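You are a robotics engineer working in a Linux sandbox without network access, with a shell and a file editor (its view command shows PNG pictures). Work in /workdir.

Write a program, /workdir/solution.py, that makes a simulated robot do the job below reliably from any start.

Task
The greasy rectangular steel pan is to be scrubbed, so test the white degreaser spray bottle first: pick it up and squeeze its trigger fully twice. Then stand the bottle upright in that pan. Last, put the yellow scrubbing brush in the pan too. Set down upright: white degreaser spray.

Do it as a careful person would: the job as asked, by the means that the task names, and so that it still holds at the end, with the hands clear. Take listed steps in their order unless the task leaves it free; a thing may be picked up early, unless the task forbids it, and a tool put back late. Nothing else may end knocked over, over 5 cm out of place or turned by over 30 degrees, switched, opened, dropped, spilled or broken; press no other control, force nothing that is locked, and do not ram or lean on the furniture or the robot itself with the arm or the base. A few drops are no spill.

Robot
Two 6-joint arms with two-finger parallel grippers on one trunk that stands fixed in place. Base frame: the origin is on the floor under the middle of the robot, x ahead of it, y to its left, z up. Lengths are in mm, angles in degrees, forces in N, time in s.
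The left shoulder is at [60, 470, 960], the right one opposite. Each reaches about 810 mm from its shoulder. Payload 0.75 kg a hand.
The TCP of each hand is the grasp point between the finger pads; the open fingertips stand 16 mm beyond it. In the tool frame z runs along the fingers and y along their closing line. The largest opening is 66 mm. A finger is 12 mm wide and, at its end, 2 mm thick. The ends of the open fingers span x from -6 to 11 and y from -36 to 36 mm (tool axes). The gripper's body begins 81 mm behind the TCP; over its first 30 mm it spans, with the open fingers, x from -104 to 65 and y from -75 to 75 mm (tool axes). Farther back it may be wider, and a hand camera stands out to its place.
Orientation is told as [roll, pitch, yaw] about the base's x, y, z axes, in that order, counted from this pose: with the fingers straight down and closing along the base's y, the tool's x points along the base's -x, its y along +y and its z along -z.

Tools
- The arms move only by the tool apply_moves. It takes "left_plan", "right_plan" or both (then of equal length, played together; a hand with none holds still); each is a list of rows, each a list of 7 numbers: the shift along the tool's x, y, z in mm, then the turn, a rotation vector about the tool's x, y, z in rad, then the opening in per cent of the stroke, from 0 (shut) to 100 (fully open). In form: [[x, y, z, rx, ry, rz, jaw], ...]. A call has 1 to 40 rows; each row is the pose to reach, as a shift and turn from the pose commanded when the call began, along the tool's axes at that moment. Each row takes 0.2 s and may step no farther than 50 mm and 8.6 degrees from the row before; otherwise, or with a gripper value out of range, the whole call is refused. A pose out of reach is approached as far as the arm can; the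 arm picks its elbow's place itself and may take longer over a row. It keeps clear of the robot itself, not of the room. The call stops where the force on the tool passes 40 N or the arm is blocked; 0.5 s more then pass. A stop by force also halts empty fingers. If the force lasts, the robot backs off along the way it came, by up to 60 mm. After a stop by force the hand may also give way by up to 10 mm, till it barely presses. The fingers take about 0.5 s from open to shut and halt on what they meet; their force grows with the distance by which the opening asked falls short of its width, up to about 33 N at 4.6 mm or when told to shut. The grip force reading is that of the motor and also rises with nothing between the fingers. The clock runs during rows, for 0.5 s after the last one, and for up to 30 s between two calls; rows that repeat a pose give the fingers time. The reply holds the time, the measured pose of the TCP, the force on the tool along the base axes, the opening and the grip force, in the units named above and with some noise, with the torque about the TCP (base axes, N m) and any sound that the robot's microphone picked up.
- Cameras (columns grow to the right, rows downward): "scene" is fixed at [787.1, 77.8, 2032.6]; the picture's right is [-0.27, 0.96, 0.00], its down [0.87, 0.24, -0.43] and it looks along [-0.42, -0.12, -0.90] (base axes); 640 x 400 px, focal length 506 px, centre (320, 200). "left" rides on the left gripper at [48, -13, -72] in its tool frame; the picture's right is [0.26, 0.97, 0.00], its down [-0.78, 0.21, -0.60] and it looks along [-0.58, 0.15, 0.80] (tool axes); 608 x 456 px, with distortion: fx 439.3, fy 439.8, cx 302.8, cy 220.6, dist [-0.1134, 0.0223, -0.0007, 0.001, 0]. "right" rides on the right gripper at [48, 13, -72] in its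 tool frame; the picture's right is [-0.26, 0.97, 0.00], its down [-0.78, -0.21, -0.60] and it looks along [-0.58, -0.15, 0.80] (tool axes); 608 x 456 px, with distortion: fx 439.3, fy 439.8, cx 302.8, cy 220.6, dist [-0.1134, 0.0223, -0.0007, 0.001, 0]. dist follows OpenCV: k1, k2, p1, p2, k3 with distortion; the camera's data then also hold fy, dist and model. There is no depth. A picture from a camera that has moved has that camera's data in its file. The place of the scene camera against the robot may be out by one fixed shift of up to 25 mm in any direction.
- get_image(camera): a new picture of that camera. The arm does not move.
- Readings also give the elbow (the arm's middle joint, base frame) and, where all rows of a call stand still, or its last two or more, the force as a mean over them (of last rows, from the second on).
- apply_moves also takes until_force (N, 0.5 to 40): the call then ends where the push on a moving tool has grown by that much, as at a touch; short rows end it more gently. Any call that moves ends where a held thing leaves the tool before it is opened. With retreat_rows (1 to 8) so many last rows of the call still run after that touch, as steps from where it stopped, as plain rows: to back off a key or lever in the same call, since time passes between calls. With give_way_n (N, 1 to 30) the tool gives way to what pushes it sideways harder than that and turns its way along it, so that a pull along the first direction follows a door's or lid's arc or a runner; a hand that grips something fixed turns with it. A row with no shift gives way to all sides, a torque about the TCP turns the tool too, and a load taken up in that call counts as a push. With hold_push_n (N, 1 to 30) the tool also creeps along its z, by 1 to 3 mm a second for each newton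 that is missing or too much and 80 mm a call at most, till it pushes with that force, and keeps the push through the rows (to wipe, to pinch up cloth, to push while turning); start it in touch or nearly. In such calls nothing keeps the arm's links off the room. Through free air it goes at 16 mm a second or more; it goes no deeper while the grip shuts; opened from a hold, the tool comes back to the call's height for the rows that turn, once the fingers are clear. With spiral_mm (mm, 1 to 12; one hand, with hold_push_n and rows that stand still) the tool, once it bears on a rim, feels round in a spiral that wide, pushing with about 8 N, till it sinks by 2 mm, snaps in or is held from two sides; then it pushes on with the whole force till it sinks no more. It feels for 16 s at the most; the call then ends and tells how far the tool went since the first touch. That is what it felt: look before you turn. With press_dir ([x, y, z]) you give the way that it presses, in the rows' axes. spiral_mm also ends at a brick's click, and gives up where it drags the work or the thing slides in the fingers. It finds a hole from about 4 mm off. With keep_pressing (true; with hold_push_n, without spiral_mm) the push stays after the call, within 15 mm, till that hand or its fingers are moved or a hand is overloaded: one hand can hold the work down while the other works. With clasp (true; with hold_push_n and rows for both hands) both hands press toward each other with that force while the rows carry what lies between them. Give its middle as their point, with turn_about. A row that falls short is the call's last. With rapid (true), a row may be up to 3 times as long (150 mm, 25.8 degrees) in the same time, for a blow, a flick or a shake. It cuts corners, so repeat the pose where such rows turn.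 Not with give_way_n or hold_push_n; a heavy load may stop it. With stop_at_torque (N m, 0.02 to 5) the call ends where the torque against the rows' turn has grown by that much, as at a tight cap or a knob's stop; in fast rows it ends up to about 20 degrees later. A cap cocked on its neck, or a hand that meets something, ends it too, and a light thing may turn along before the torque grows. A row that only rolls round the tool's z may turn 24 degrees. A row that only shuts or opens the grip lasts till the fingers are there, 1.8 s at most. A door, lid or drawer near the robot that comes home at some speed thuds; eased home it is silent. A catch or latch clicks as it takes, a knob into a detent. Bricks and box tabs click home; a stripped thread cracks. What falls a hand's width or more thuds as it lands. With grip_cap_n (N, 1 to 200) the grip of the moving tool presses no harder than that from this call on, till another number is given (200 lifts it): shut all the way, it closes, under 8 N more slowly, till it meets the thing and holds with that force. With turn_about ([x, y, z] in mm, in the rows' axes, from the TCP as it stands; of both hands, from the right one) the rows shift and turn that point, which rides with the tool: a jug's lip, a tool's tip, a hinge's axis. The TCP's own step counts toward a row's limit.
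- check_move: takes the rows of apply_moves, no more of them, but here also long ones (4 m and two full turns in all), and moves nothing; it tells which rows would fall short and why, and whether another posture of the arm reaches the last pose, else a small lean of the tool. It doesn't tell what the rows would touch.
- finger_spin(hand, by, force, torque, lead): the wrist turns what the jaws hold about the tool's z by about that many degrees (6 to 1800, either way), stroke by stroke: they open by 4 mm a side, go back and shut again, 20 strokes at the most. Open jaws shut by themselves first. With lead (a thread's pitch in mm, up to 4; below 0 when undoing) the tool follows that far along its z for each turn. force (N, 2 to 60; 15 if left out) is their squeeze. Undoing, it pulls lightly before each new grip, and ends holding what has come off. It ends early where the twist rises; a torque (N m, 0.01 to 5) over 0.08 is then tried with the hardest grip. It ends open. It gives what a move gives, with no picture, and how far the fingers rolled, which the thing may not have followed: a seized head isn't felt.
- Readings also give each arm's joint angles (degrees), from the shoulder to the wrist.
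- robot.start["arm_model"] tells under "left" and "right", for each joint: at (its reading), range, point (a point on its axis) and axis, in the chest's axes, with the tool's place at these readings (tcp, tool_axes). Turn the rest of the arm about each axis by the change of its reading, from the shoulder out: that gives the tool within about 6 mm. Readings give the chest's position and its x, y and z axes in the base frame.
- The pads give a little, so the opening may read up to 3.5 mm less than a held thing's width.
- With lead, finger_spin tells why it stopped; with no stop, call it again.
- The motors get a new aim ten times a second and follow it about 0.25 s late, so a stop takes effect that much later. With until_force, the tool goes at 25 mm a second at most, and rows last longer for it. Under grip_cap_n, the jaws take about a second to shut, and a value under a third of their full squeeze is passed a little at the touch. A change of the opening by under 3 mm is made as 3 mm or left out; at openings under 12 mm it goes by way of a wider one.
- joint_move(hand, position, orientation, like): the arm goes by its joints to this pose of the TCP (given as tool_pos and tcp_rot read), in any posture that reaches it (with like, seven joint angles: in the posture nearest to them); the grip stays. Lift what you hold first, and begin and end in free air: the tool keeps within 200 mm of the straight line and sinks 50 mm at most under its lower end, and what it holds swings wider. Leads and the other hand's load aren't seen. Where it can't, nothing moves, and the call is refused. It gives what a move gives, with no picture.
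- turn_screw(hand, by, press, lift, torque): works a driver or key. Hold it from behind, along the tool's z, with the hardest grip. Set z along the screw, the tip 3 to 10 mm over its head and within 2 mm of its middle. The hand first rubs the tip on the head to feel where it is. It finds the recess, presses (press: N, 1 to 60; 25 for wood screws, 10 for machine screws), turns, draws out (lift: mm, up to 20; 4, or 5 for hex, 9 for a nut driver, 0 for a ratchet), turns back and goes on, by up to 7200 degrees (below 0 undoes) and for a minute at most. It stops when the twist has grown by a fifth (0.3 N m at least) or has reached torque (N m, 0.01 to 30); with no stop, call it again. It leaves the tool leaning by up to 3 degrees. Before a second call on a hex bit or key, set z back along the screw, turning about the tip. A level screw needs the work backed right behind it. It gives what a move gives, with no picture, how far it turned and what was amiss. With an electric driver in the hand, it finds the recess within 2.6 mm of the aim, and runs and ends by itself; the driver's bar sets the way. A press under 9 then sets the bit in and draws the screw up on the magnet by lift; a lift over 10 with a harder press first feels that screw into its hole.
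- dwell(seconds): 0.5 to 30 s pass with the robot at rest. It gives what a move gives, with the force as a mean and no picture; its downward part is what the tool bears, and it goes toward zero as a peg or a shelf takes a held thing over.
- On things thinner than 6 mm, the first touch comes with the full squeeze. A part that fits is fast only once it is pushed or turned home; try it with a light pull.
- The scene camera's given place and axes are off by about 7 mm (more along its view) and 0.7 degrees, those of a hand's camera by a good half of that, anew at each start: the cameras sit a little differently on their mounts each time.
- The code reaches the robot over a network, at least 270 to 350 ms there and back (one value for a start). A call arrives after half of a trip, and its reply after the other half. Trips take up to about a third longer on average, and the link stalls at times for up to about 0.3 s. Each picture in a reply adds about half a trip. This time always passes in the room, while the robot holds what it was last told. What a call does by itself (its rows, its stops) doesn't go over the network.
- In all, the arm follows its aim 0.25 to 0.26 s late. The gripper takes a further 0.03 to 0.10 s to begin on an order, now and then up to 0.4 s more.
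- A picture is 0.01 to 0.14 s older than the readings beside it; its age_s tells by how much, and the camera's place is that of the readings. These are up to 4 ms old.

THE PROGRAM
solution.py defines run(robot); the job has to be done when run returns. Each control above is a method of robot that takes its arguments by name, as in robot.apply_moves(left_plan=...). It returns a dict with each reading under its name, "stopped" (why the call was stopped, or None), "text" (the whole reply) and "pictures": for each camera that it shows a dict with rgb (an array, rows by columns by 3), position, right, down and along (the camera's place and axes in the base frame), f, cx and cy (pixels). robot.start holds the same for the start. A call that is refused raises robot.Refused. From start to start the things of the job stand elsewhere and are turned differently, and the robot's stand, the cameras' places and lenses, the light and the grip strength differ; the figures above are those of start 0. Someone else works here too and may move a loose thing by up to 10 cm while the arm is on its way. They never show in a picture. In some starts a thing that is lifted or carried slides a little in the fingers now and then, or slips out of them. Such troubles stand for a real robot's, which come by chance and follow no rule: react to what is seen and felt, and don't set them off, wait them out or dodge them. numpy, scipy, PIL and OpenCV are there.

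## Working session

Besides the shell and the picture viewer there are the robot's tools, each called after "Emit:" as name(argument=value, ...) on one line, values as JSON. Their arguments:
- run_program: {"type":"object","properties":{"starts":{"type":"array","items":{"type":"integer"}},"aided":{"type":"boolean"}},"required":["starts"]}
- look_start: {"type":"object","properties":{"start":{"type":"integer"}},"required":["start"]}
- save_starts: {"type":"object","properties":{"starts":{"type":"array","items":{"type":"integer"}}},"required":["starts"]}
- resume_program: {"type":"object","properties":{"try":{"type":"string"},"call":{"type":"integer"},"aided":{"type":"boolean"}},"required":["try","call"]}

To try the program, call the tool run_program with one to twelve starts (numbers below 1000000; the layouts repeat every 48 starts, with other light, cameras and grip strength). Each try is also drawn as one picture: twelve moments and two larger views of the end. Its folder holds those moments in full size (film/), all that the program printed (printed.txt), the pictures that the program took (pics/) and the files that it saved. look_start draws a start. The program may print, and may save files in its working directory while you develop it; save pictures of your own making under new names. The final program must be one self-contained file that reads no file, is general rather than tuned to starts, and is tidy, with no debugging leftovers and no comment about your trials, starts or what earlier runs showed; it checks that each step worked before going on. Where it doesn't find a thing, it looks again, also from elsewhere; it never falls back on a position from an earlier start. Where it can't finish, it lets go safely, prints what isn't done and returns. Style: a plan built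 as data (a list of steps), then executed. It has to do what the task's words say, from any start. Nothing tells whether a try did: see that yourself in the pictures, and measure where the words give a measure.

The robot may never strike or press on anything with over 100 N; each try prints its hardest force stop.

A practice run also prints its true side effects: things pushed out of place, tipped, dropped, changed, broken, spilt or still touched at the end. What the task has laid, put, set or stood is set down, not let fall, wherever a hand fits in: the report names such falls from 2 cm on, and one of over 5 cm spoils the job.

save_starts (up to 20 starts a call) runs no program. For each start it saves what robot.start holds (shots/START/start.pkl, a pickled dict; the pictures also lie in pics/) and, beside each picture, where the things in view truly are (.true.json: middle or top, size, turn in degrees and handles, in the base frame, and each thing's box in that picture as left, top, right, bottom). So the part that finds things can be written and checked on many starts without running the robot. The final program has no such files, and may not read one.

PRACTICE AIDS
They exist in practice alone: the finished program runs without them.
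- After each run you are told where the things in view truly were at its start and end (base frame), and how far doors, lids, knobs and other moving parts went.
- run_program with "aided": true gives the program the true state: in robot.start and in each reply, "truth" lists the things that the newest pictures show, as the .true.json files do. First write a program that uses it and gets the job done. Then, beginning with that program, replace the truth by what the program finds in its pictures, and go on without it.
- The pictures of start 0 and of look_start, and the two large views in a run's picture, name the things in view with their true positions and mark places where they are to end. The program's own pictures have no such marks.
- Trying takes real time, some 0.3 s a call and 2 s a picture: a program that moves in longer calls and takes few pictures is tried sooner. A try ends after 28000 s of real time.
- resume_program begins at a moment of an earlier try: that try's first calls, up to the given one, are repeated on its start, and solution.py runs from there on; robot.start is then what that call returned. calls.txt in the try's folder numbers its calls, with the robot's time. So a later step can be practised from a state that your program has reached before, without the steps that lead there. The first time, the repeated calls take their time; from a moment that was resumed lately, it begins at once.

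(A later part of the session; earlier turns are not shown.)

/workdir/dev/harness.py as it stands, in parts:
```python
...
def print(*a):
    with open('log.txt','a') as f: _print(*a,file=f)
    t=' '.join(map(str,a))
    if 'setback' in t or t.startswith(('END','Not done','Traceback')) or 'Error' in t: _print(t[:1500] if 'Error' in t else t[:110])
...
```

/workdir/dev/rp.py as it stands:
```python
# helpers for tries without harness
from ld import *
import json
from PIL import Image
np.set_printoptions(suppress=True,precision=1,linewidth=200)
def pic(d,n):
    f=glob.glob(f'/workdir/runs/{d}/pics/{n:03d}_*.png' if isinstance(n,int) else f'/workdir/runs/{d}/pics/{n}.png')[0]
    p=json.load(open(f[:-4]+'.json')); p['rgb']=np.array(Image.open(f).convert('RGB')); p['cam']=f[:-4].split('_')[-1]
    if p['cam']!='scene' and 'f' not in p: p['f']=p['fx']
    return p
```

Emit:
run_program(starts=[9102,9138,9109,9114,9119,9124,9129,9134,9139,9144,9149,9154], aided=false)

```text
start 9102: the program ran to its end; ended at 385 s after 162 calls; force stops 0; side effects: none; picture: runs/066_start9102/film.png
truly, at the start (base frame, mm): white degreaser spray middle [597.0, -184.0, 1010.0], turned -33.0 degrees; degreaser trigger middle [568.0, -166.0, 1120.0], turned to -0.0 degrees (shut 0.0, open 22.0); gastro pan top [428.0, 98.0, 859.0], turned 82.0 degrees; scrubbing brush middle [451.0, -401.0, 897.0], turned 68.0 degrees; steam pan middle [428.0, 98.0, 905.0], turned 82.0 degrees
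truly, at the end (base frame, mm): white degreaser spray middle [465.0, 112.0, 1014.0], turned -9.0 degrees; degreaser trigger middle [432.0, 117.0, 1124.0], turned to -0.0 degrees (shut 0.0, open 22.0); gastro pan top [428.0, 98.0, 859.0], turned 82.0 degrees; scrubbing brush middle [374.0, 61.0, 901.0], turned 81.0 degrees; steam pan middle [428.0, 98.0, 905.0], turned 82.0 degrees
truly, parts that move: degreaser trigger turns from 0 (shut) to 22 (open) degrees: -0 at the start, -0 to 22 on the way, -0 at the end; sanitiser pump slides from 0 (shut) to 20 (open) mm: -0 at the start, -0 to -0 on the way, -0 at the end; dish soap pump slides from 0 (shut) to 20 (open) mm: -0 at the start, -0 to -0 on the way, -0 at the end; utensil drawer slides from 0 (shut) to 400 (open) mm: 0 at the start, 0 to 0 on the way, 0 at the end; towel drawer slides from 0 (shut) to 400 (open) mm: 0 at the start, 0 to 0 on the way, 0 at the end
take the hands out of the view
find the pan, the bottle and the brush
pick up the bottle
bring the free hand to the trigger
squeeze the trigger fully
squeeze the trigger fully again
stand the bottle upright in the pan
  setback: the bottle's place in the pan is farther out than it seemed
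stand the bottle upright in the pan
pick up the brush
put the brush in the pan
take the hands clear and look the work over
The job is done.

start 9138: the program ran to its end; ended at 464 s after 220 calls; force stops 0; side effects: none; picture: runs/066_start9138/film.png
truly, at the start (base frame, mm): white degreaser spray middle [562.0, -204.0, 1010.0], turned -152.0 degrees; degreaser trigger middle [592.0, -188.0, 1120.0], turned to -0.0 degrees (shut 0.0, open 22.0); gastro pan top [434.0, 135.0, 859.0], turned -164.0 degrees; scrubbing brush middle [335.0, -278.0, 897.0], turned -16.0 degrees; steam pan middle [434.0, 135.0, 905.0], turned -164.0 degrees; sponge middle [700.0, 505.0, 871.0]
truly, at the end (base frame, mm): white degreaser spray middle [381.0, 90.0, 1014.0], turned -160.0 degrees; degreaser trigger middle [413.0, 101.0, 1124.0], turned to -0.0 degrees (shut 0.0, open 22.0); gastro pan top [434.0, 135.0, 859.0], turned -164.0 degrees; scrubbing brush middle [506.0, 140.0, 901.0], turned -59.0 degrees; steam pan middle [434.0, 135.0, 905.0], turned -164.0 degrees
truly, parts that move: degreaser trigger turns from 0 (shut) to 22 (open) degrees: -0 at the start, -0 to 22 on the way, -0 at the end; sanitiser pump slides from 0 (shut) to 20 (open) mm: -0 at the start, -0 to -0 on the way, -0 at the end; dish soap pump slides from 0 (shut) to 20 (open) mm: -0 at the start, -0 to -0 on the way, -0 at the end; utensil drawer slides from 0 (shut) to 400 (open) mm: 0 at the start, 0 to 0 on the way, 0 at the end
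take the hands out of the view
find the pan, the bottle and the brush
pick up the bottle
bring the free hand to the trigger
squeeze the trigger fully
squeeze the trigger fully again
stand the bottle upright in the pan
  setback: the bottle's place in the pan is farther out than it seemed
stand the bottle upright in the pan
pick up the brush
  setback: the right hand's camera doesn't see the brush
pick up the brush
put the brush in the pan
pick up the brush
put the brush in the pan
take the hands clear and look the work over
The job is done.

start 9109: the program ran to its end; ended at 445 s after 201 calls; force stops 0; side effects: none; picture: runs/066_start9109/film.png
truly, at the start (base frame, mm): white degreaser spray middle [440.0, -225.0, 1010.0], turned 41.0 degrees; degreaser trigger middle [415.0, -248.0, 1120.0], turned to -0.0 degrees (shut 0.0, open 22.0); gastro pan top [390.0, 150.0, 859.0], turned -172.0 degrees; scrubbing brush middle [361.0, -369.0, 897.0], turned 26.0 degrees; steam pan middle [390.0, 150.0, 905.0], turned -172.0 degrees
truly, at the end (base frame, mm): white degreaser spray middle [322.0, 94.0, 1014.0], turned 52.0 degrees; degreaser trigger middle [302.0, 68.0, 1124.0], turned to -0.0 degrees (shut 0.0, open 22.0); gastro pan top [390.0, 150.0, 859.0], turned -172.0 degrees; scrubbing brush middle [475.0, 165.0, 901.0], turned -83.0 degrees; steam pan middle [390.0, 150.0, 905.0], turned -172.0 degrees
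truly, parts that move: degreaser trigger turns from 0 (shut) to 22 (open) degrees: -0 at the start, -0 to 22 on the way, -0 at the end; sanitiser pump slides from 0 (shut) to 20 (open) mm: -0 at the start, -0 to -0 on the way, -0 at the end; utensil drawer slides from 0 (shut) to 400 (open) mm: 0 at the start, 0 to 0 on the way, 0 at the end; dish soap pump slides from 0 (shut) to 20 (open) mm: -0 at the start, -0 to -0 on the way, -0 at the end
take the hands out of the view
find the pan, the bottle and the brush
pick up the bottle
bring the free hand to the trigger
squeeze the trigger fully
squeeze the trigger fully again
stand the bottle upright in the pan
pick up the brush
put the brush in the pan
pick up the brush
put the brush in the pan
take the hands clear and look the work over
The job is done.

start 9114: the program ran to its end; ended at 338 s after 160 calls; force stops 0; side effects: none; picture: runs/066_start9114/film.png
truly, at the start (base frame, mm): white degreaser spray middle [449.0, -342.0, 1010.0], turned 22.0 degrees; degreaser trigger middle [418.0, -355.0, 1120.0], turned to -0.0 degrees (shut 0.0, open 22.0); gastro pan top [390.0, 2.0, 859.0], turned -173.0 degrees; scrubbing brush middle [300.0, -308.0, 897.0], turned 89.0 degrees; steam pan middle [390.0, 2.0, 905.0], turned -173.0 degrees; baked-on ramekin middle [515.0, -700.0, 878.0], turned -90.0 degrees; sponge middle [700.0, 455.0, 871.0]; steel scourer middle [675.0, -500.0, 872.0], turned -90.0 degrees; scouring pad middle [635.0, -640.0, 860.0], turned -90.0 degrees
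truly, at the end (base frame, mm): white degreaser spray middle [445.0, 45.0, 1014.0], turned 42.0 degrees; degreaser trigger middle [421.0, 22.0, 1124.0], turned to -0.0 degrees (shut 0.0, open 22.0); gastro pan top [390.0, 2.0, 859.0], turned -173.0 degrees; scrubbing brush middle [317.0, -6.0, 901.0], turned 115.0 degrees; steam pan middle [390.0, 2.0, 905.0], turned -173.0 degrees
truly, parts that move: degreaser trigger turns from 0 (shut) to 22 (open) degrees: -0 at the start, -0 to 22 on the way, -0 at the end; utensil drawer slides from 0 (shut) to 400 (open) mm: 0 at the start, 0 to 0 on the way, 0 at the end; dish soap pump slides from 0 (shut) to 20 (open) mm: -0 at the start, -0 to -0 on the way, -0 at the end; sanitiser pump slides from 0 (shut) to 20 (open) mm: -0 at the start, -0 to -0 on the way, -0 at the end
take the hands out of the view
find the pan, the bottle and the brush
pick up the bottle
bring the free hand to the trigger
squeeze the trigger fully
squeeze the trigger fully again
stand the bottle upright in the pan
pick up the brush
put the brush in the pan
take the hands clear and look the work over
The job is done.

start 9119: the program ran to its end; ended at 363 s after 164 calls; force stops 0; side effects: none; picture: runs/066_start9119/film.png
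truly, at the start (base frame, mm): white degreaser spray middle [565.0, -253.0, 1010.0], turned -80.0 degrees; degreaser trigger middle [559.0, -220.0, 1120.0], turned to -0.0 degrees (shut 0.0, open 22.0); gastro pan top [386.0, 105.0, 859.0], turned -86.0 degrees; scrubbing brush middle [282.0, -283.0, 897.0], turned -94.0 degrees; steam pan middle [386.0, 105.0, 905.0], turned -86.0 degrees; sponge middle [700.0, 505.0, 871.0]; carrot end middle [617.0, -125.0, 863.0], turned -10.0 degrees
truly, at the end (base frame, mm): white degreaser spray middle [340.0, 171.0, 1014.0], turned -20.0 degrees; degreaser trigger middle [309.0, 183.0, 1124.0], turned to -0.0 degrees (shut 0.0, open 22.0); scrubbing brush middle [388.0, 18.0, 901.0], turned -179.0 degrees; steam pan middle [386.0, 105.0, 905.0], turned -86.0 degrees; baked-on ramekin middle [512.0, -650.0, 878.0], turned -90.0 degrees
truly, parts that move: degreaser trigger turns from 0 (shut) to 22 (open) degrees: -0 at the start, -0 to 22 on the way, -0 at the end; sanitiser pump slides from 0 (shut) to 20 (open) mm: -0 at the start, -0 to -0 on the way, -0 at the end; utensil drawer slides from 0 (shut) to 400 (open) mm: 0 at the start, 0 to 0 on the way, 0 at the end; dish soap pump slides from 0 (shut) to 20 (open) mm: -0 at the start, -0 to -0 on the way, -0 at the end; towel drawer slides from 0 (shut) to 400 (open) mm: 0 at the start, 0 to 0 on the way, 0 at the end
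take the hands out of the view
find the pan, the bottle and the brush
pick up the bottle
bring the free hand to the trigger
squeeze the trigger fully
squeeze the trigger fully again
stand the bottle upright in the pan
pick up the brush
  setback: the brush has been moved
pick up the brush
put the brush in the pan
take the hands clear and look the work over
The job is done.

start 9124: the program ran to its end; ended at 316 s after 150 calls; force stops 0; side effects: none; picture: runs/066_start9124/film.png
truly, at the start (base frame, mm): white degreaser spray middle [550.0, -284.0, 1010.0], turned -37.0 degrees; degreaser trigger middle [523.0, -264.0, 1120.0], turned to -0.0 degrees (shut 0.0, open 22.0); gastro pan top [372.0, 129.0, 859.0], turned 175.0 degrees; scrubbing brush middle [315.0, -194.0, 897.0], turned -93.0 degrees; steam pan middle [372.0, 129.0, 905.0], turned 175.0 degrees; baked-on ramekin middle [501.0, -650.0, 878.0], turned -90.0 degrees; sponge middle [700.0, 505.0, 871.0]
truly, at the end (base frame, mm): white degreaser spray middle [439.0, 88.0, 1014.0], turned -71.0 degrees; degreaser trigger middle [428.0, 120.0, 1124.0], turned to -0.0 degrees (shut 0.0, open 22.0); gastro pan top [372.0, 129.0, 859.0], turned 175.0 degrees; scrubbing brush middle [296.0, 124.0, 901.0], turned -94.0 degrees; steam pan middle [372.0, 129.0, 905.0], turned 175.0 degrees
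truly, parts that move: degreaser trigger turns from 0 (shut) to 22 (open) degrees: -0 at the start, -0 to 22 on the way, -0 at the end; sanitiser pump slides from 0 (shut) to 20 (open) mm: -0 at the start, -0 to -0 on the way, -0 at the end; utensil drawer slides from 0 (shut) to 400 (open) mm: 0 at the start, 0 to 0 on the way, 0 at the end; dish soap pump slides from 0 (shut) to 20 (open) mm: -0 at the start, -0 to -0 on the way, -0 at the end
take the hands out of the view
find the pan, the bottle and the brush
pick up the bottle
bring the free hand to the trigger
squeeze the trigger fully
squeeze the trigger fully again
stand the bottle upright in the pan
pick up the brush
put the brush in the pan
take the hands clear and look the work over
The job is done.

start 9129: the program ran to its end; ended at 346 s after 152 calls; force stops 0; side effects: none; picture: runs/066_start9129/film.png
truly, at the start (base frame, mm): white degreaser spray middle [491.0, -176.0, 1010.0], turned 17.0 degrees; degreaser trigger middle [459.0, -186.0, 1120.0], turned to -0.0 degrees (shut 0.0, open 22.0); gastro pan top [391.0, 152.0, 859.0], turned -10.0 degrees; scrubbing brush middle [304.0, -116.0, 897.0], turned 115.0 degrees; steam pan middle [391.0, 152.0, 905.0], turned -10.0 degrees; baked-on ramekin middle [512.0, -600.0, 878.0], turned -90.0 degrees
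truly, at the end (base frame, mm): white degreaser spray middle [443.0, 71.0, 1014.0], turned 17.0 degrees; degreaser trigger middle [411.0, 62.0, 1124.0], turned to -0.0 degrees (shut 0.0, open 22.0); gastro pan top [391.0, 152.0, 859.0], turned -10.0 degrees; scrubbing brush middle [381.0, 187.0, 901.0], turned -175.0 degrees; steam pan middle [391.0, 152.0, 905.0], turned -10.0 degrees
truly, parts that move: degreaser trigger turns from 0 (shut) to 22 (open) degrees: -0 at the start, -0 to 22 on the way, -0 at the end; dish soap pump slides from 0 (shut) to 20 (open) mm: -0 at the start, -0 to -0 on the way, -0 at the end; utensil drawer slides from 0 (shut) to 400 (open) mm: 0 at the start, 0 to 0 on the way, 0 at the end
take the hands out of the view
find the pan, the bottle and the brush
pick up the bottle
bring the free hand to the trigger
squeeze the trigger fully
squeeze the trigger fully again
stand the bottle upright in the pan
pick up the brush
put the brush in the pan
take the hands clear and look the work over
The job is done.

start 9134: the program ran to its end; ended at 308 s after 152 calls; force stops 0; side effects: none; picture: runs/066_start9134/film.png
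truly, at the start (base frame, mm): white degreaser spray middle [529.0, -296.0, 1010.0], turned -54.0 degrees; degreaser trigger middle [509.0, -269.0, 1120.0], turned to -0.0 degrees (shut 0.0, open 22.0); gastro pan top [389.0, 77.0, 859.0], turned 90.0 degrees; scrubbing brush middle [329.0, -266.0, 897.0], turned -59.0 degrees; steam pan middle [389.0, 77.0, 905.0], turned 90.0 degrees; baked-on ramekin middle [487.0, -650.0, 878.0], turned -90.0 degrees; sponge middle [700.0, 505.0, 871.0]
truly, at the end (base frame, mm): white degreaser spray middle [341.0, 169.0, 1014.0], turned -51.0 degrees; degreaser trigger middle [320.0, 195.0, 1124.0], turned to -0.0 degrees (shut 0.0, open 22.0); gastro pan top [389.0, 77.0, 859.0], turned 90.0 degrees; scrubbing brush middle [374.0, 31.0, 901.0], turned 46.0 degrees; steam pan middle [389.0, 77.0, 905.0], turned 90.0 degrees; baked-on ramekin middle [487.0, -650.0, 878.0], turned -90.0 degrees
truly, parts that move: degreaser trigger turns from 0 (shut) to 22 (open) degrees: -0 at the start, -0 to 22 on the way, -0 at the end; sanitiser pump slides from 0 (shut) to 20 (open) mm: -0 at the start, -0 to -0 on the way, -0 at the end; utensil drawer slides from 0 (shut) to 400 (open) mm: 0 at the start, 0 to 0 on the way, 0 at the end; dish soap pump slides from 0 (shut) to 20 (open) mm: -0 at the start, -0 to -0 on the way, -0 at the end; towel drawer slides from 0 (shut) to 400 (open) mm: 0 at the start, 0 to 0 on the way, 0 at the end
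take the hands out of the view
find the pan, the bottle and the brush
pick up the bottle
bring the free hand to the trigger
squeeze the trigger fully
squeeze the trigger fully again
stand the bottle upright in the pan
pick up the brush
  setback: the right hand's camera doesn't see the brush
pick up the brush
put the brush in the pan
take the hands clear and look the work over
The job is done.

start 9139: the program ran to its end; ended at 462 s after 212 calls; force stops 0; side effects: none; picture: runs/066_start9139/film.png
truly, at the start (base frame, mm): white degreaser spray middle [560.0, -146.0, 1010.0], turned 101.0 degrees; degreaser trigger middle [567.0, -179.0, 1120.0], turned to -0.0 degrees (shut 0.0, open 22.0); gastro pan top [460.0, 125.0, 859.0], turned -179.0 degrees; scrubbing brush middle [473.0, -316.0, 897.0], turned -11.0 degrees; steam pan middle [460.0, 125.0, 905.0], turned -179.0 degrees
truly, at the end (base frame, mm): white degreaser spray middle [403.0, 66.0, 1014.0], turned 172.0 degrees; degreaser trigger middle [436.0, 61.0, 1124.0], turned to -0.0 degrees (shut 0.0, open 22.0); gastro pan top [460.0, 125.0, 859.0], turned -179.0 degrees; scrubbing brush middle [546.0, 128.0, 901.0], turned -91.0 degrees; steam pan middle [460.0, 125.0, 905.0], turned -179.0 degrees
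truly, parts that move: degreaser trigger turns from 0 (shut) to 22 (open) degrees: -0 at the start, -0 to 22 on the way, -0 at the end; sanitiser pump slides from 0 (shut) to 20 (open) mm: -0 at the start, -0 to -0 on the way, -0 at the end; dish soap pump slides from 0 (shut) to 20 (open) mm: -0 at the start, -0 to -0 on the way, -0 at the end; utensil drawer slides from 0 (shut) to 400 (open) mm: 0 at the start, 0 to 0 on the way, 0 at the end
take the hands out of the view
find the pan, the bottle and the brush
pick up the bottle
bring the free hand to the trigger
squeeze the trigger fully
squeeze the trigger fully again
stand the bottle upright in the pan
pick up the brush
  setback: the brush has been moved
pick up the brush
put the brush in the pan
pick up the brush
put the brush in the pan
take the hands clear and look the work over
The job is done.

start 9144: the program ran to its end; ended at 532 s after 262 calls; force stops 0; side effects: none; picture: runs/066_start9144/film.png
truly, at the start (base frame, mm): white degreaser spray middle [526.0, -249.0, 1010.0], turned 90.0 degrees; degreaser trigger middle [526.0, -282.0, 1120.0], turned to -0.0 degrees (shut 0.0, open 22.0); gastro pan top [395.0, 160.0, 859.0], turned -10.0 degrees; scrubbing brush middle [350.0, -151.0, 897.0], turned 134.0 degrees; steam pan middle [395.0, 160.0, 905.0], turned -10.0 degrees; baked-on ramekin middle [526.0, -650.0, 878.0], turned -90.0 degrees
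truly, at the end (base frame, mm): white degreaser spray middle [311.0, 123.0, 1014.0], turned 140.0 degrees; degreaser trigger middle [337.0, 102.0, 1124.0], turned to -0.0 degrees (shut 0.0, open 22.0); gastro pan top [395.0, 160.0, 859.0], turned -10.0 degrees; scrubbing brush middle [477.0, 133.0, 901.0], turned -85.0 degrees; steam pan middle [395.0, 160.0, 905.0], turned -10.0 degrees
truly, parts that move: degreaser trigger turns from 0 (shut) to 22 (open) degrees: -0 at the start, -0 to 22 on the way, -0 at the end; dish soap pump slides from 0 (shut) to 20 (open) mm: -0 at the start, -0 to -0 on the way, -0 at the end; utensil drawer slides from 0 (shut) to 400 (open) mm: 0 at the start, 0 to 0 on the way, 0 at the end; sanitiser pump slides from 0 (shut) to 20 (open) mm: -0 at the start, -0 to -0 on the way, -0 at the end
take the hands out of the view
find the pan, the bottle and the brush
pick up the bottle
bring the free hand to the trigger
squeeze the trigger fully
squeeze the trigger fully again
stand the bottle upright in the pan
pick up the brush
put the brush in the pan
pick up the brush
  setback: the left hand's camera doesn't see the brush
pick up the brush
put the brush in the pan
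pick up the brush
put the brush in the pan
take the hands clear and look the work over
The job is done.

start 9149: the program ran to its end; ended at 412 s after 201 calls; force stops 0; side effects: degreaser is still touched; picture: runs/066_start9149/film.png
truly, at the start (base frame, mm): white degreaser spray middle [602.0, -294.0, 1010.0], turned 168.0 degrees; degreaser trigger middle [635.0, -302.0, 1120.0], turned to -0.0 degrees (shut 0.0, open 22.0); gastro pan top [498.0, 54.0, 859.0], turned 93.0 degrees; scrubbing brush middle [423.0, -245.0, 897.0], turned -116.0 degrees; steam pan middle [498.0, 54.0, 905.0], turned 93.0 degrees
truly, at the end (base frame, mm): white degreaser spray middle [598.0, -222.0, 1016.0], turned -140.0 degrees; degreaser trigger middle [607.0, -212.0, 1130.0], turned to -0.0 degrees (shut 0.0, open 22.0); gastro pan top [498.0, 54.0, 859.0], turned 93.0 degrees; scrubbing brush middle [423.0, -245.0, 897.0], turned -116.0 degrees; steam pan middle [498.0, 54.0, 905.0], turned 93.0 degrees; carrot end middle [735.0, -195.0, 863.0], turned -10.0 degrees; carrot end middle [775.0, -210.0, 863.0], turned -90.0 degrees; dish soap pump middle [931.0, -250.0, 1074.0], slid to -0.0 (shut 0.0, open 20.0); stock pot lid middle [860.0, -30.0, 1069.0], turned 0.0 degrees; carrot end middle [800.0, -250.0, 863.0], turned -50.0 degrees; sanitiser pump middle [931.0, -410.0, 1074.0], slid to -0.0 (shut 0.0, open 20.0); stock pot middle [860.0, -30.0, 951.0], turned 0.0 degrees; dish soap bottle middle [950.0, -250.0, 947.0], turned -90.0 degrees
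truly, parts that move: degreaser trigger turns from 0 (shut) to 22 (open) degrees: -0 at the start, -0 to -0 on the way, -0 at the end; sanitiser pump slides from 0 (shut) to 20 (open) mm: -0 at the start, -0 to -0 on the way, -0 at the end; utensil drawer slides from 0 (shut) to 400 (open) mm: 0 at the start, 0 to 0 on the way, 0 at the end; dish soap pump slides from 0 (shut) to 20 (open) mm: -0 at the start, -0 to -0 on the way, -0 at the end
take the hands out of the view
find the pan, the bottle and the brush
pick up the bottle
bring the free hand to the trigger
pick up the bottle
bring the free hand to the trigger
  setback: the bottle met something on its way down
bring the free hand to the trigger
  setback: the bottle met something on its way down
bring the free hand to the trigger
  setback: the bottle met something on its way down
bring the free hand to the trigger
  setback: the bottle met something on its way down
bring the free hand to the trigger
  setback: the bottle met something on its way down
bring the free hand to the trigger
  setback: the bottle met something on its way down
bring the free hand to the trigger
  setback: the bottle met something on its way down
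bring the free hand to the trigger
  setback: the bottle met something on its way down
bring the free hand to the trigger
  setback: the bottle met something on its way down
bring the free hand to the trigger
  setback: the bottle met something on its way down
bring the free hand to the trigger
  setback: the bottle met something on its way down
bring the free hand to the trigger
  setback: the bottle met something on its way down
bring the free hand to the trigger
  setback: the bottle met something on its way down
  setback: the bottle met something on its way down
  setback: the bottle met something on its way down
  setback: the bottle met something on its way down
  setback: the bottle met something on its way down
  setback: the bottle met something on its way down
Not done: bring the free hand to the trigger; squeeze the trigger fully; squeeze the trigger fully again; stand the bottle upright in the pan; pick up the brush; put the brush in the pan; take the hands clear and look the work over

start 9154: the program ran to its end; ended at 439 s after 203 calls; force stops 0; side effects: none; picture: runs/066_start9154/film.png
truly, at the start (base frame, mm): white degreaser spray middle [537.0, -53.0, 1010.0], turned -123.0 degrees; degreaser trigger middle [555.0, -24.0, 1120.0], turned to -0.0 degrees (shut 0.0, open 22.0); gastro pan top [385.0, 218.0, 859.0], turned -97.0 degrees; scrubbing brush middle [424.0, -250.0, 897.0], turned 82.0 degrees; steam pan middle [385.0, 218.0, 905.0], turned -97.0 degrees
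truly, at the end (base frame, mm): white degreaser spray middle [327.0, 147.0, 1014.0], turned -114.0 degrees; gastro pan top [385.0, 218.0, 859.0], turned -97.0 degrees; scrubbing brush middle [427.0, 220.0, 901.0], turned -79.0 degrees; steam pan middle [385.0, 218.0, 905.0], turned -97.0 degrees
truly, parts that move: degreaser trigger turns from 0 (shut) to 22 (open) degrees: -0 at the start, -0 to 22 on the way, -0 at the end; utensil drawer slides from 0 (shut) to 400 (open) mm: 0 at the start, 0 to 0 on the way, 0 at the end; dish soap pump slides from 0 (shut) to 20 (open) mm: -0 at the start, -0 to -0 on the way, -0 at the end; towel drawer slides from 0 (shut) to 400 (open) mm: 0 at the start, 0 to 0 on the way, 0 at the end
take the hands out of the view
find the pan, the bottle and the brush
pick up the bottle
bring the free hand to the trigger
squeeze the trigger fully
squeeze the trigger fully again
stand the bottle upright in the pan
pick up the brush
put the brush in the pan
pick up the brush
put the brush in the pan
take the hands clear and look the work over
The job is done.
```

View /workdir/runs/066_start9149/film.png

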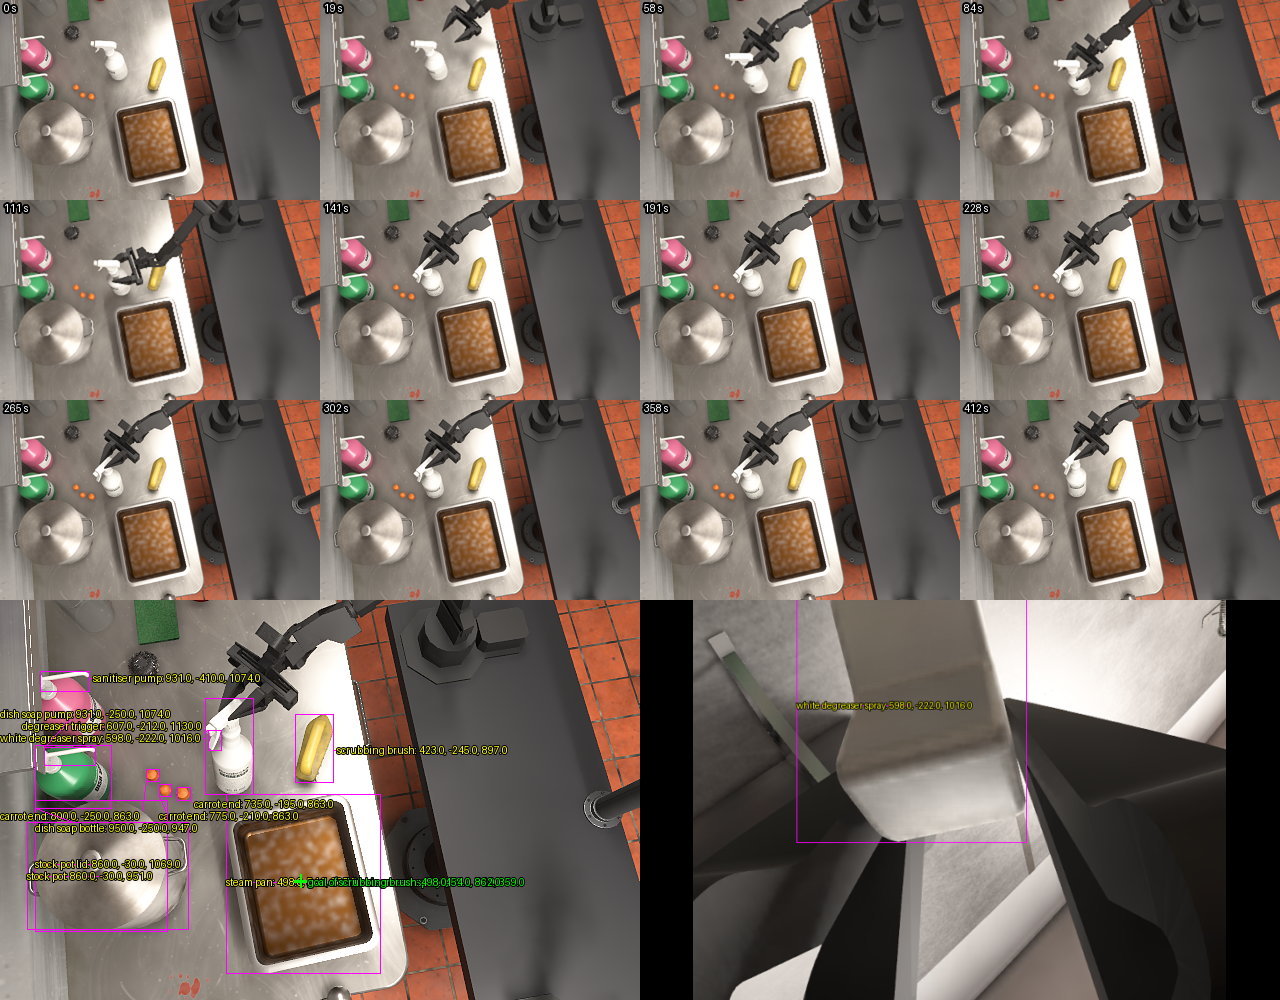

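```bash
cd /workdir/runs/066_start9149; awk '{printf "%s:%s:%s ", $1,int($2),substr($4,1,3)}' calls.txt | cut -c1-1900; echo; ls pics | grep png | head -44 | tr '\n' ' '; cd /workdir/dev; sed -n '/^def bottle_slide/,/^def [a-z_]*(/p' src/d_vision.py; cat > /tmp/p.py <<'E'
import sys; sys.path.insert(0,'/workdir/dev')
from rp import *
d='066_start9149'
for f in sorted(glob.glob(f'/workdir/runs/{d}/pics/*_right.png'))[:30]:
    p=pic(d,os.path.basename(f)[:-4]); print(os.path.basename(f)[:3],np.array(p['position']),np.array(p['along'])*100,end=' | ')
E
python /tmp/p.py
```

```text
1:3:joi 2:4:joi 3:6:joi 4:7:joi 5:7:get 6:13:joi 7:15:joi 8:17:joi 9:19:joi 10:19:get 11:20:get 12:23:app 13:23:get 14:28:app 15:28:get 16:31:app 17:31:get 18:36:app 19:36:get 20:38:app 21:39:app 22:40:get 23:43:app 24:45:app 25:46:get 26:49:app 27:57:app 28:59:app 29:59:get 30:62:app 31:64:app 32:65:app 33:67:app 34:69:app 35:70:app 36:72:app 37:74:app 38:75:app 39:78:app 40:81:app 41:83:app 42:88:app 43:92:joi 44:94:joi 45:94:get 46:95:get 47:97:app 48:98:get 49:102:app 50:103:get 51:106:app 52:106:get 53:110:app 54:110:get 55:112:app 56:114:app 57:114:get 58:117:app 59:118:get 60:121:app 61:133:app 62:134:app 63:134:get 64:137:app 65:139:app 66:141:app 67:141:get 68:148:app 69:149:app 70:150:get 71:152:app 72:154:app 73:156:app 74:156:get 75:163:app 76:165:app 77:165:get 78:168:app 79:170:app 80:171:app 81:172:get 82:178:app 83:180:app 84:182:app 85:183:app 86:184:get 87:186:app 88:188:app 89:190:app 90:190:get 91:197:app 92:199:app 93:200:app 94:202:app 95:202:get 96:205:app 97:207:app 98:209:app 99:209:get 100:216:app 101:218:app 102:219:app 103:221:app 104:221:get 105:224:app 106:226:app 107:227:app 108:228:get 109:234:app 110:236:app 111:237:app 112:239:app 113:240:get 114:242:app 115:244:app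 116:246:app 117:246:get 118:253:app 119:254:app 120:256:app 121:258:app 122:258:get 123:261:app 124:263:app 125:264:app 126:265:get 127:271:app 128:273:app 129:275:app 130:276:app 131:277:get 132:279:app 133:281:app 134:283:app 135:283:get 136:290:app 137:291:app 138:293:app 139:295:app 140:295:get 141:298:app 142:300:app 143:301:app 144:302:get 145:308:app 146:310:app 147:312:app 148:314:app 149:314:get 150:317:app 151:319:app 152:321:app 153:321:get 154:327:app 155:329:app 156:331:app 157:332:app 158:333:get 159:335:app 160:337:app 161:339:app 162:339:get 163:345:app 164:348:app 165:349:app 166:351:app 167:351:get 168:354:app 169:356:app 170:358:app 171:358:get 172:361:a

000_left.png 000_right.png 000_scene.png 006_scene.png 013_scene.png 014_right.png 016_right.png 019_right.png 021_right.png 024_right.png 027_right.png 031_right.png 037_right.png 058_scene.png 059_right.png 061_right.png 064_right.png 066_right.png 069_right.png 072_right.png 075_right.png 080_right.png 085_scene.png 089_right.png 093_scene.png 097_right.png 101_scene.png 107_right.png 111_scene.png 117_right.png 121_scene.png 127_right.png 131_scene.png 136_right.png 141_scene.png 146_right.png 151_scene.png 156_right.png 161_scene.png 166_right.png 171_scene.png 176_right.png 181_scene.png 186_right.png def bottle_slide(view, pose):
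    """By how much a held bottle has slid from a pose, in that pose's frame, or None. It never slides up."""
    if (sights := collar_sights(view, pose)) is None:
        return None
    expected, seen = sights
    guesses = [pose @ pose_of(seen * (expected[2] - down) / seen[2] - expected) for down in range(-6, 61, 11)]
    fits = [view.fit(NECK, guess, np.array([5, 5, 4, 8, 8, 0.3]), (24, 16, 12, 8, 5, 3)) for guess in guesses]
    slides = [apply(inverse(pose) @ fit.pose, NECK.middle) - NECK.middle
              for fit in sorted(fits, key=lambda s: -s.score) if fit.score > 0.2]
    return next((slide for slide in slides if slide[2] < 4), None)


000 [ 154.  -687.  1210.8] [ 56.4 -13.6 -81.5] | 014 [ 444.8 -392.3 1007.3] [65.5 32.5 68.2] | 016 [ 437.3 -399.5 1005. ] [66.  32.5 67.8] | 019 [ 483.7 -361.6 1007. ] [65.8 29.9 69.1] | 021 [ 501.  -344.3 1005.7] [67.5 31.1 66.9] | 024 [ 537.9 -316.8 1005.1] [67.5 31.8 66.6] | 027 [ 539.1 -316.9 1005.8] [67.9 31.3 66.4] | 031 [ 540.2 -318.  1065.4] [68.1 31.5 66.1] | 037 [ 548.  -246.  1122.9] [66.9 34.2 66. ] | 059 [ 408.5 -240.5 1005.7] [72.7 -2.9 68.6] | 061 [ 396.8 -235.3 1004.1] [73.2 -3.  68.1] | 064 [ 450.3 -222.2 1008.9] [74.2 -4.  66.9] | 066 [ 486.5 -218.6 1004.3] [73.4 -3.3 67.8] | 069 [ 531.1 -212.4 1006.2] [73.4 -3.6 67.8] | 072 [ 531.5 -212.3 1006.4] [73.3 -3.5 67.9] | 075 [ 532.1 -214.  1060.9] [74.1 -3.7 67. ] | 080 [ 552.2 -243.2 1115. ] [65.6 34.  67.4] | 089 [ 551.2 -243.7 1116.5] [65.8 33.5 67.5] | 097 [ 545.8 -244.4 1115.6] [65.9 33.9 67.1] | 107 [ 549.9 -241.7 1114.2] [66.1 34.9 66.4] | 117 [ 552.5 -242.4 1112.8] [66.  34.2 67. ] | 127 [ 551.7 -242.  1112.1] [66.  33.8 67. ] | 136 [ 550.6 -243.5 1112.4] [66.3 34.  66.7] | 146 [ 547.4 -247.2 1112.3] [65.7 34.2 67.2] | 156 [ 547.6 -246.1 1113.2] [65.8 34.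  67.2] | 166 [ 545.8 -246.9 1112.9] [66.1 34.4 66.7] | 176 [ 551.7 -242.3 1110.9] [66.6 34.3 66.3] | 186 [ 546.  -245.8 1115.8] [65.8 33.8 67.3] | 196 [ 553.3 -243.2 1113.5] [66.2 33.3 67.1] | 205 [ 512.9 -272.1 1116.9] [65.7 33.5 67.5] | 
```

```bash
cd /workdir/dev; ls; ls src; wc -l src/*; md5sum ../solution.py; ls ../runs | tail -20
```

```text
_all.py
base.txt
bg
brushfit.py
col3.pkl
collar.pkl
common.py
dbg.py
ed.py
ex1.py
ex10.py
ex11.py
ex12.py
ex13.py
ex14.py
ex2.py
ex3.py
ex4.py
ex5.py
ex6.py
ex7.py
ex8.py
ex9.py
exlib.py
exp_a.py
exp_ab.py
fingerfit.py
h.png
h1.png
h2.png
harness.py
kin.py
ld.py
lean.pkl
lib0.py
lint.py
m0.png
m1.png
m2.png
m3.png
mk.sh
mkcollar.py
mkover.py
mkres.py
mkset.py
montage.py
new.txt
over.pkl
p4_0.pkl
p4_1.pkl
pulls.pkl
rect.py
rp.py
s0.txt
s1.txt
scene_err.npy
sets.pkl
shapefit.py
sheet.py
sim.py
sim_a.txt
sim_b.txt
sim_far.py
src
src_036
src_040
src_042
src_043
src_047
src_053
src_054
src_final1
src_final2
st.py
t1.py
t10.py
t11.py
t12.py
t2.py
t3.py
t4.py
t5.py
t6.py
t7.py
t8.py
t9.py
t_bias.py
t_c.py
t_close.py
t_col.py
t_col2.py
t_col3.py
t_col4.py
t_drag.py
t_first.py
t_force.py
t_hand.py
t_lean.py
t_lean2.py
t_look.py
t_mv.py
t_over.py
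t_over2.py
t_p2.py
t_p3.py
t_p4.py
t_p5.py
t_p6.py
t_pivot.py
t_plan.py
t_pull.py
t_r.py
t_scene.py
t_sight.py
t_sl.py
t_slide.py
t_top.py
t_trig.py
t_yaw.py
tail_stuck.py
x1.py
x2.py
x3.py
x4.py
x5.py
a_geom.py
b_kin.py
c_shapes.py
d_vision.py
e_space.py
f_robot.py
g_room.py
h_plans.py
i_skills.py
j_job.py
   118 src/a_geom.py
   107 src/b_kin.py
   104 src/c_shapes.py
   389 src/d_vision.py
   207 src/e_space.py
   203 src/f_robot.py
   167 src/g_room.py
   478 src/h_plans.py
   352 src/i_skills.py
   212 src/j_job.py
  2337 total
cfbe173a89899ee5c8cdb0539f5b234f  ../solution.py
058_start9006
059_start9006
060_start9006
061_start9006
062_start9006
063_start9006
064_start9006
065_start9006
066_start9102
066_start9109
066_start9114
066_start9119
066_start9124
066_start9129
066_start9134
066_start9138
066_start9139
066_start9144
066_start9149
066_start9154
```

```bash
cd /workdir; ls runs/066_start9149; cat runs/066_start9149/printed.txt | head -80; cat runs/066_start9149/calls.txt | sed -n 45,100p; ls runs/066_start9149/pics | head -150 | grep png | tr '\n' ' '
```

```text
calls.txt
film
film.png
pics
printed.txt
solution.py
take the hands out of the view
find the pan, the bottle and the brush
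pick up the bottle
bring the free hand to the trigger
pick up the bottle
bring the free hand to the trigger
  setback: the bottle met something on its way down
bring the free hand to the trigger
  setback: the bottle met something on its way down
bring the free hand to the trigger
  setback: the bottle met something on its way down
bring the free hand to the trigger
  setback: the bottle met something on its way down
bring the free hand to the trigger
  setback: the bottle met something on its way down
bring the free hand to the trigger
  setback: the bottle met something on its way down
bring the free hand to the trigger
  setback: the bottle met something on its way down
bring the free hand to the trigger
  setback: the bottle met something on its way down
bring the free hand to the trigger
  setback: the bottle met something on its way down
bring the free hand to the trigger
  setback: the bottle met something on its way down
bring the free hand to the trigger
  setback: the bottle met something on its way down
bring the free hand to the trigger
  setback: the bottle met something on its way down
bring the free hand to the trigger
  setback: the bottle met something on its way down
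  setback: the bottle met something on its way down
  setback: the bottle met something on its way down
  setback: the bottle met something on its way down
  setback: the bottle met something on its way down
  setback: the bottle met something on its way down
Not done: bring the free hand to the trigger; squeeze the trigger fully; squeeze the trigger fully again; stand the bottle upright in the pan; pick up the brush; put the brush in the pan; take the hands clear and look the work over
45 94.7 s get_image
46 95.6 s get_image
47 97.9 s apply_moves
48 98.2 s get_image
49 102.8 s apply_moves
50 103.1 s get_image
51 106.0 s apply_moves
52 106.3 s get_image
53 110.5 s apply_moves
54 110.8 s get_image
55 112.4 s apply_moves
56 114.0 s apply_moves
57 114.3 s get_image
58 117.9 s apply_moves
59 118.3 s get_image
60 121.5 s apply_moves
61 133.0 s apply_moves
62 134.7 s apply_moves
63 134.9 s get_image
64 137.5 s apply_moves
65 139.3 s apply_moves
66 141.2 s apply_moves
67 141.5 s get_image
68 148.2 s apply_moves
69 149.8 s apply_moves
70 150.1 s get_image
71 152.9 s apply_moves
72 154.7 s apply_moves
73 156.5 s apply_moves
74 156.8 s get_image
75 163.6 s apply_moves
76 165.2 s apply_moves
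77 165.6 s get_image
78 168.3 s apply_moves
79 170.3 s apply_moves
80 171.9 s apply_moves
81 172.3 s get_image
82 178.8 s apply_moves
83 180.4 s apply_moves
84 182.0 s apply_moves
85 183.7 s apply_moves
86 184.0 s get_image
87 186.5 s apply_moves
88 188.3 s apply_moves
89 190.2 s apply_moves
90 190.5 s get_image
91 197.4 s apply_moves
92 199.3 s apply_moves
93 200.9 s apply_moves
94 202.6 s apply_moves
95 202.9 s get_image
96 205.6 s apply_moves
97 207.4 s apply_moves
98 209.0 s apply_moves
99 209.4 s get_image
100 216.7 s apply_moves
000_left.png 000_right.png 000_scene.png 006_scene.png 013_scene.png 014_right.png 016_right.png 019_right.png 021_right.png 024_right.png 027_right.png 031_right.png 037_right.png 058_scene.png 059_right.png 061_right.png 064_right.png 066_right.png 069_right.png 072_right.png 075_right.png 080_right.png 085_scene.png 089_right.png 093_scene.png 097_right.png 101_scene.png 107_right.png 111_scene.png 117_right.png 121_scene.png 127_right.png 131_scene.png 136_right.png 141_scene.png 146_right.png 151_scene.png 156_right.png 161_scene.png 166_right.png 171_scene.png 176_right.png 181_scene.png 186_right.png 191_scene.png 196_right.png 201_scene.png 205_right.png 212_right.png 221_right.png 
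```

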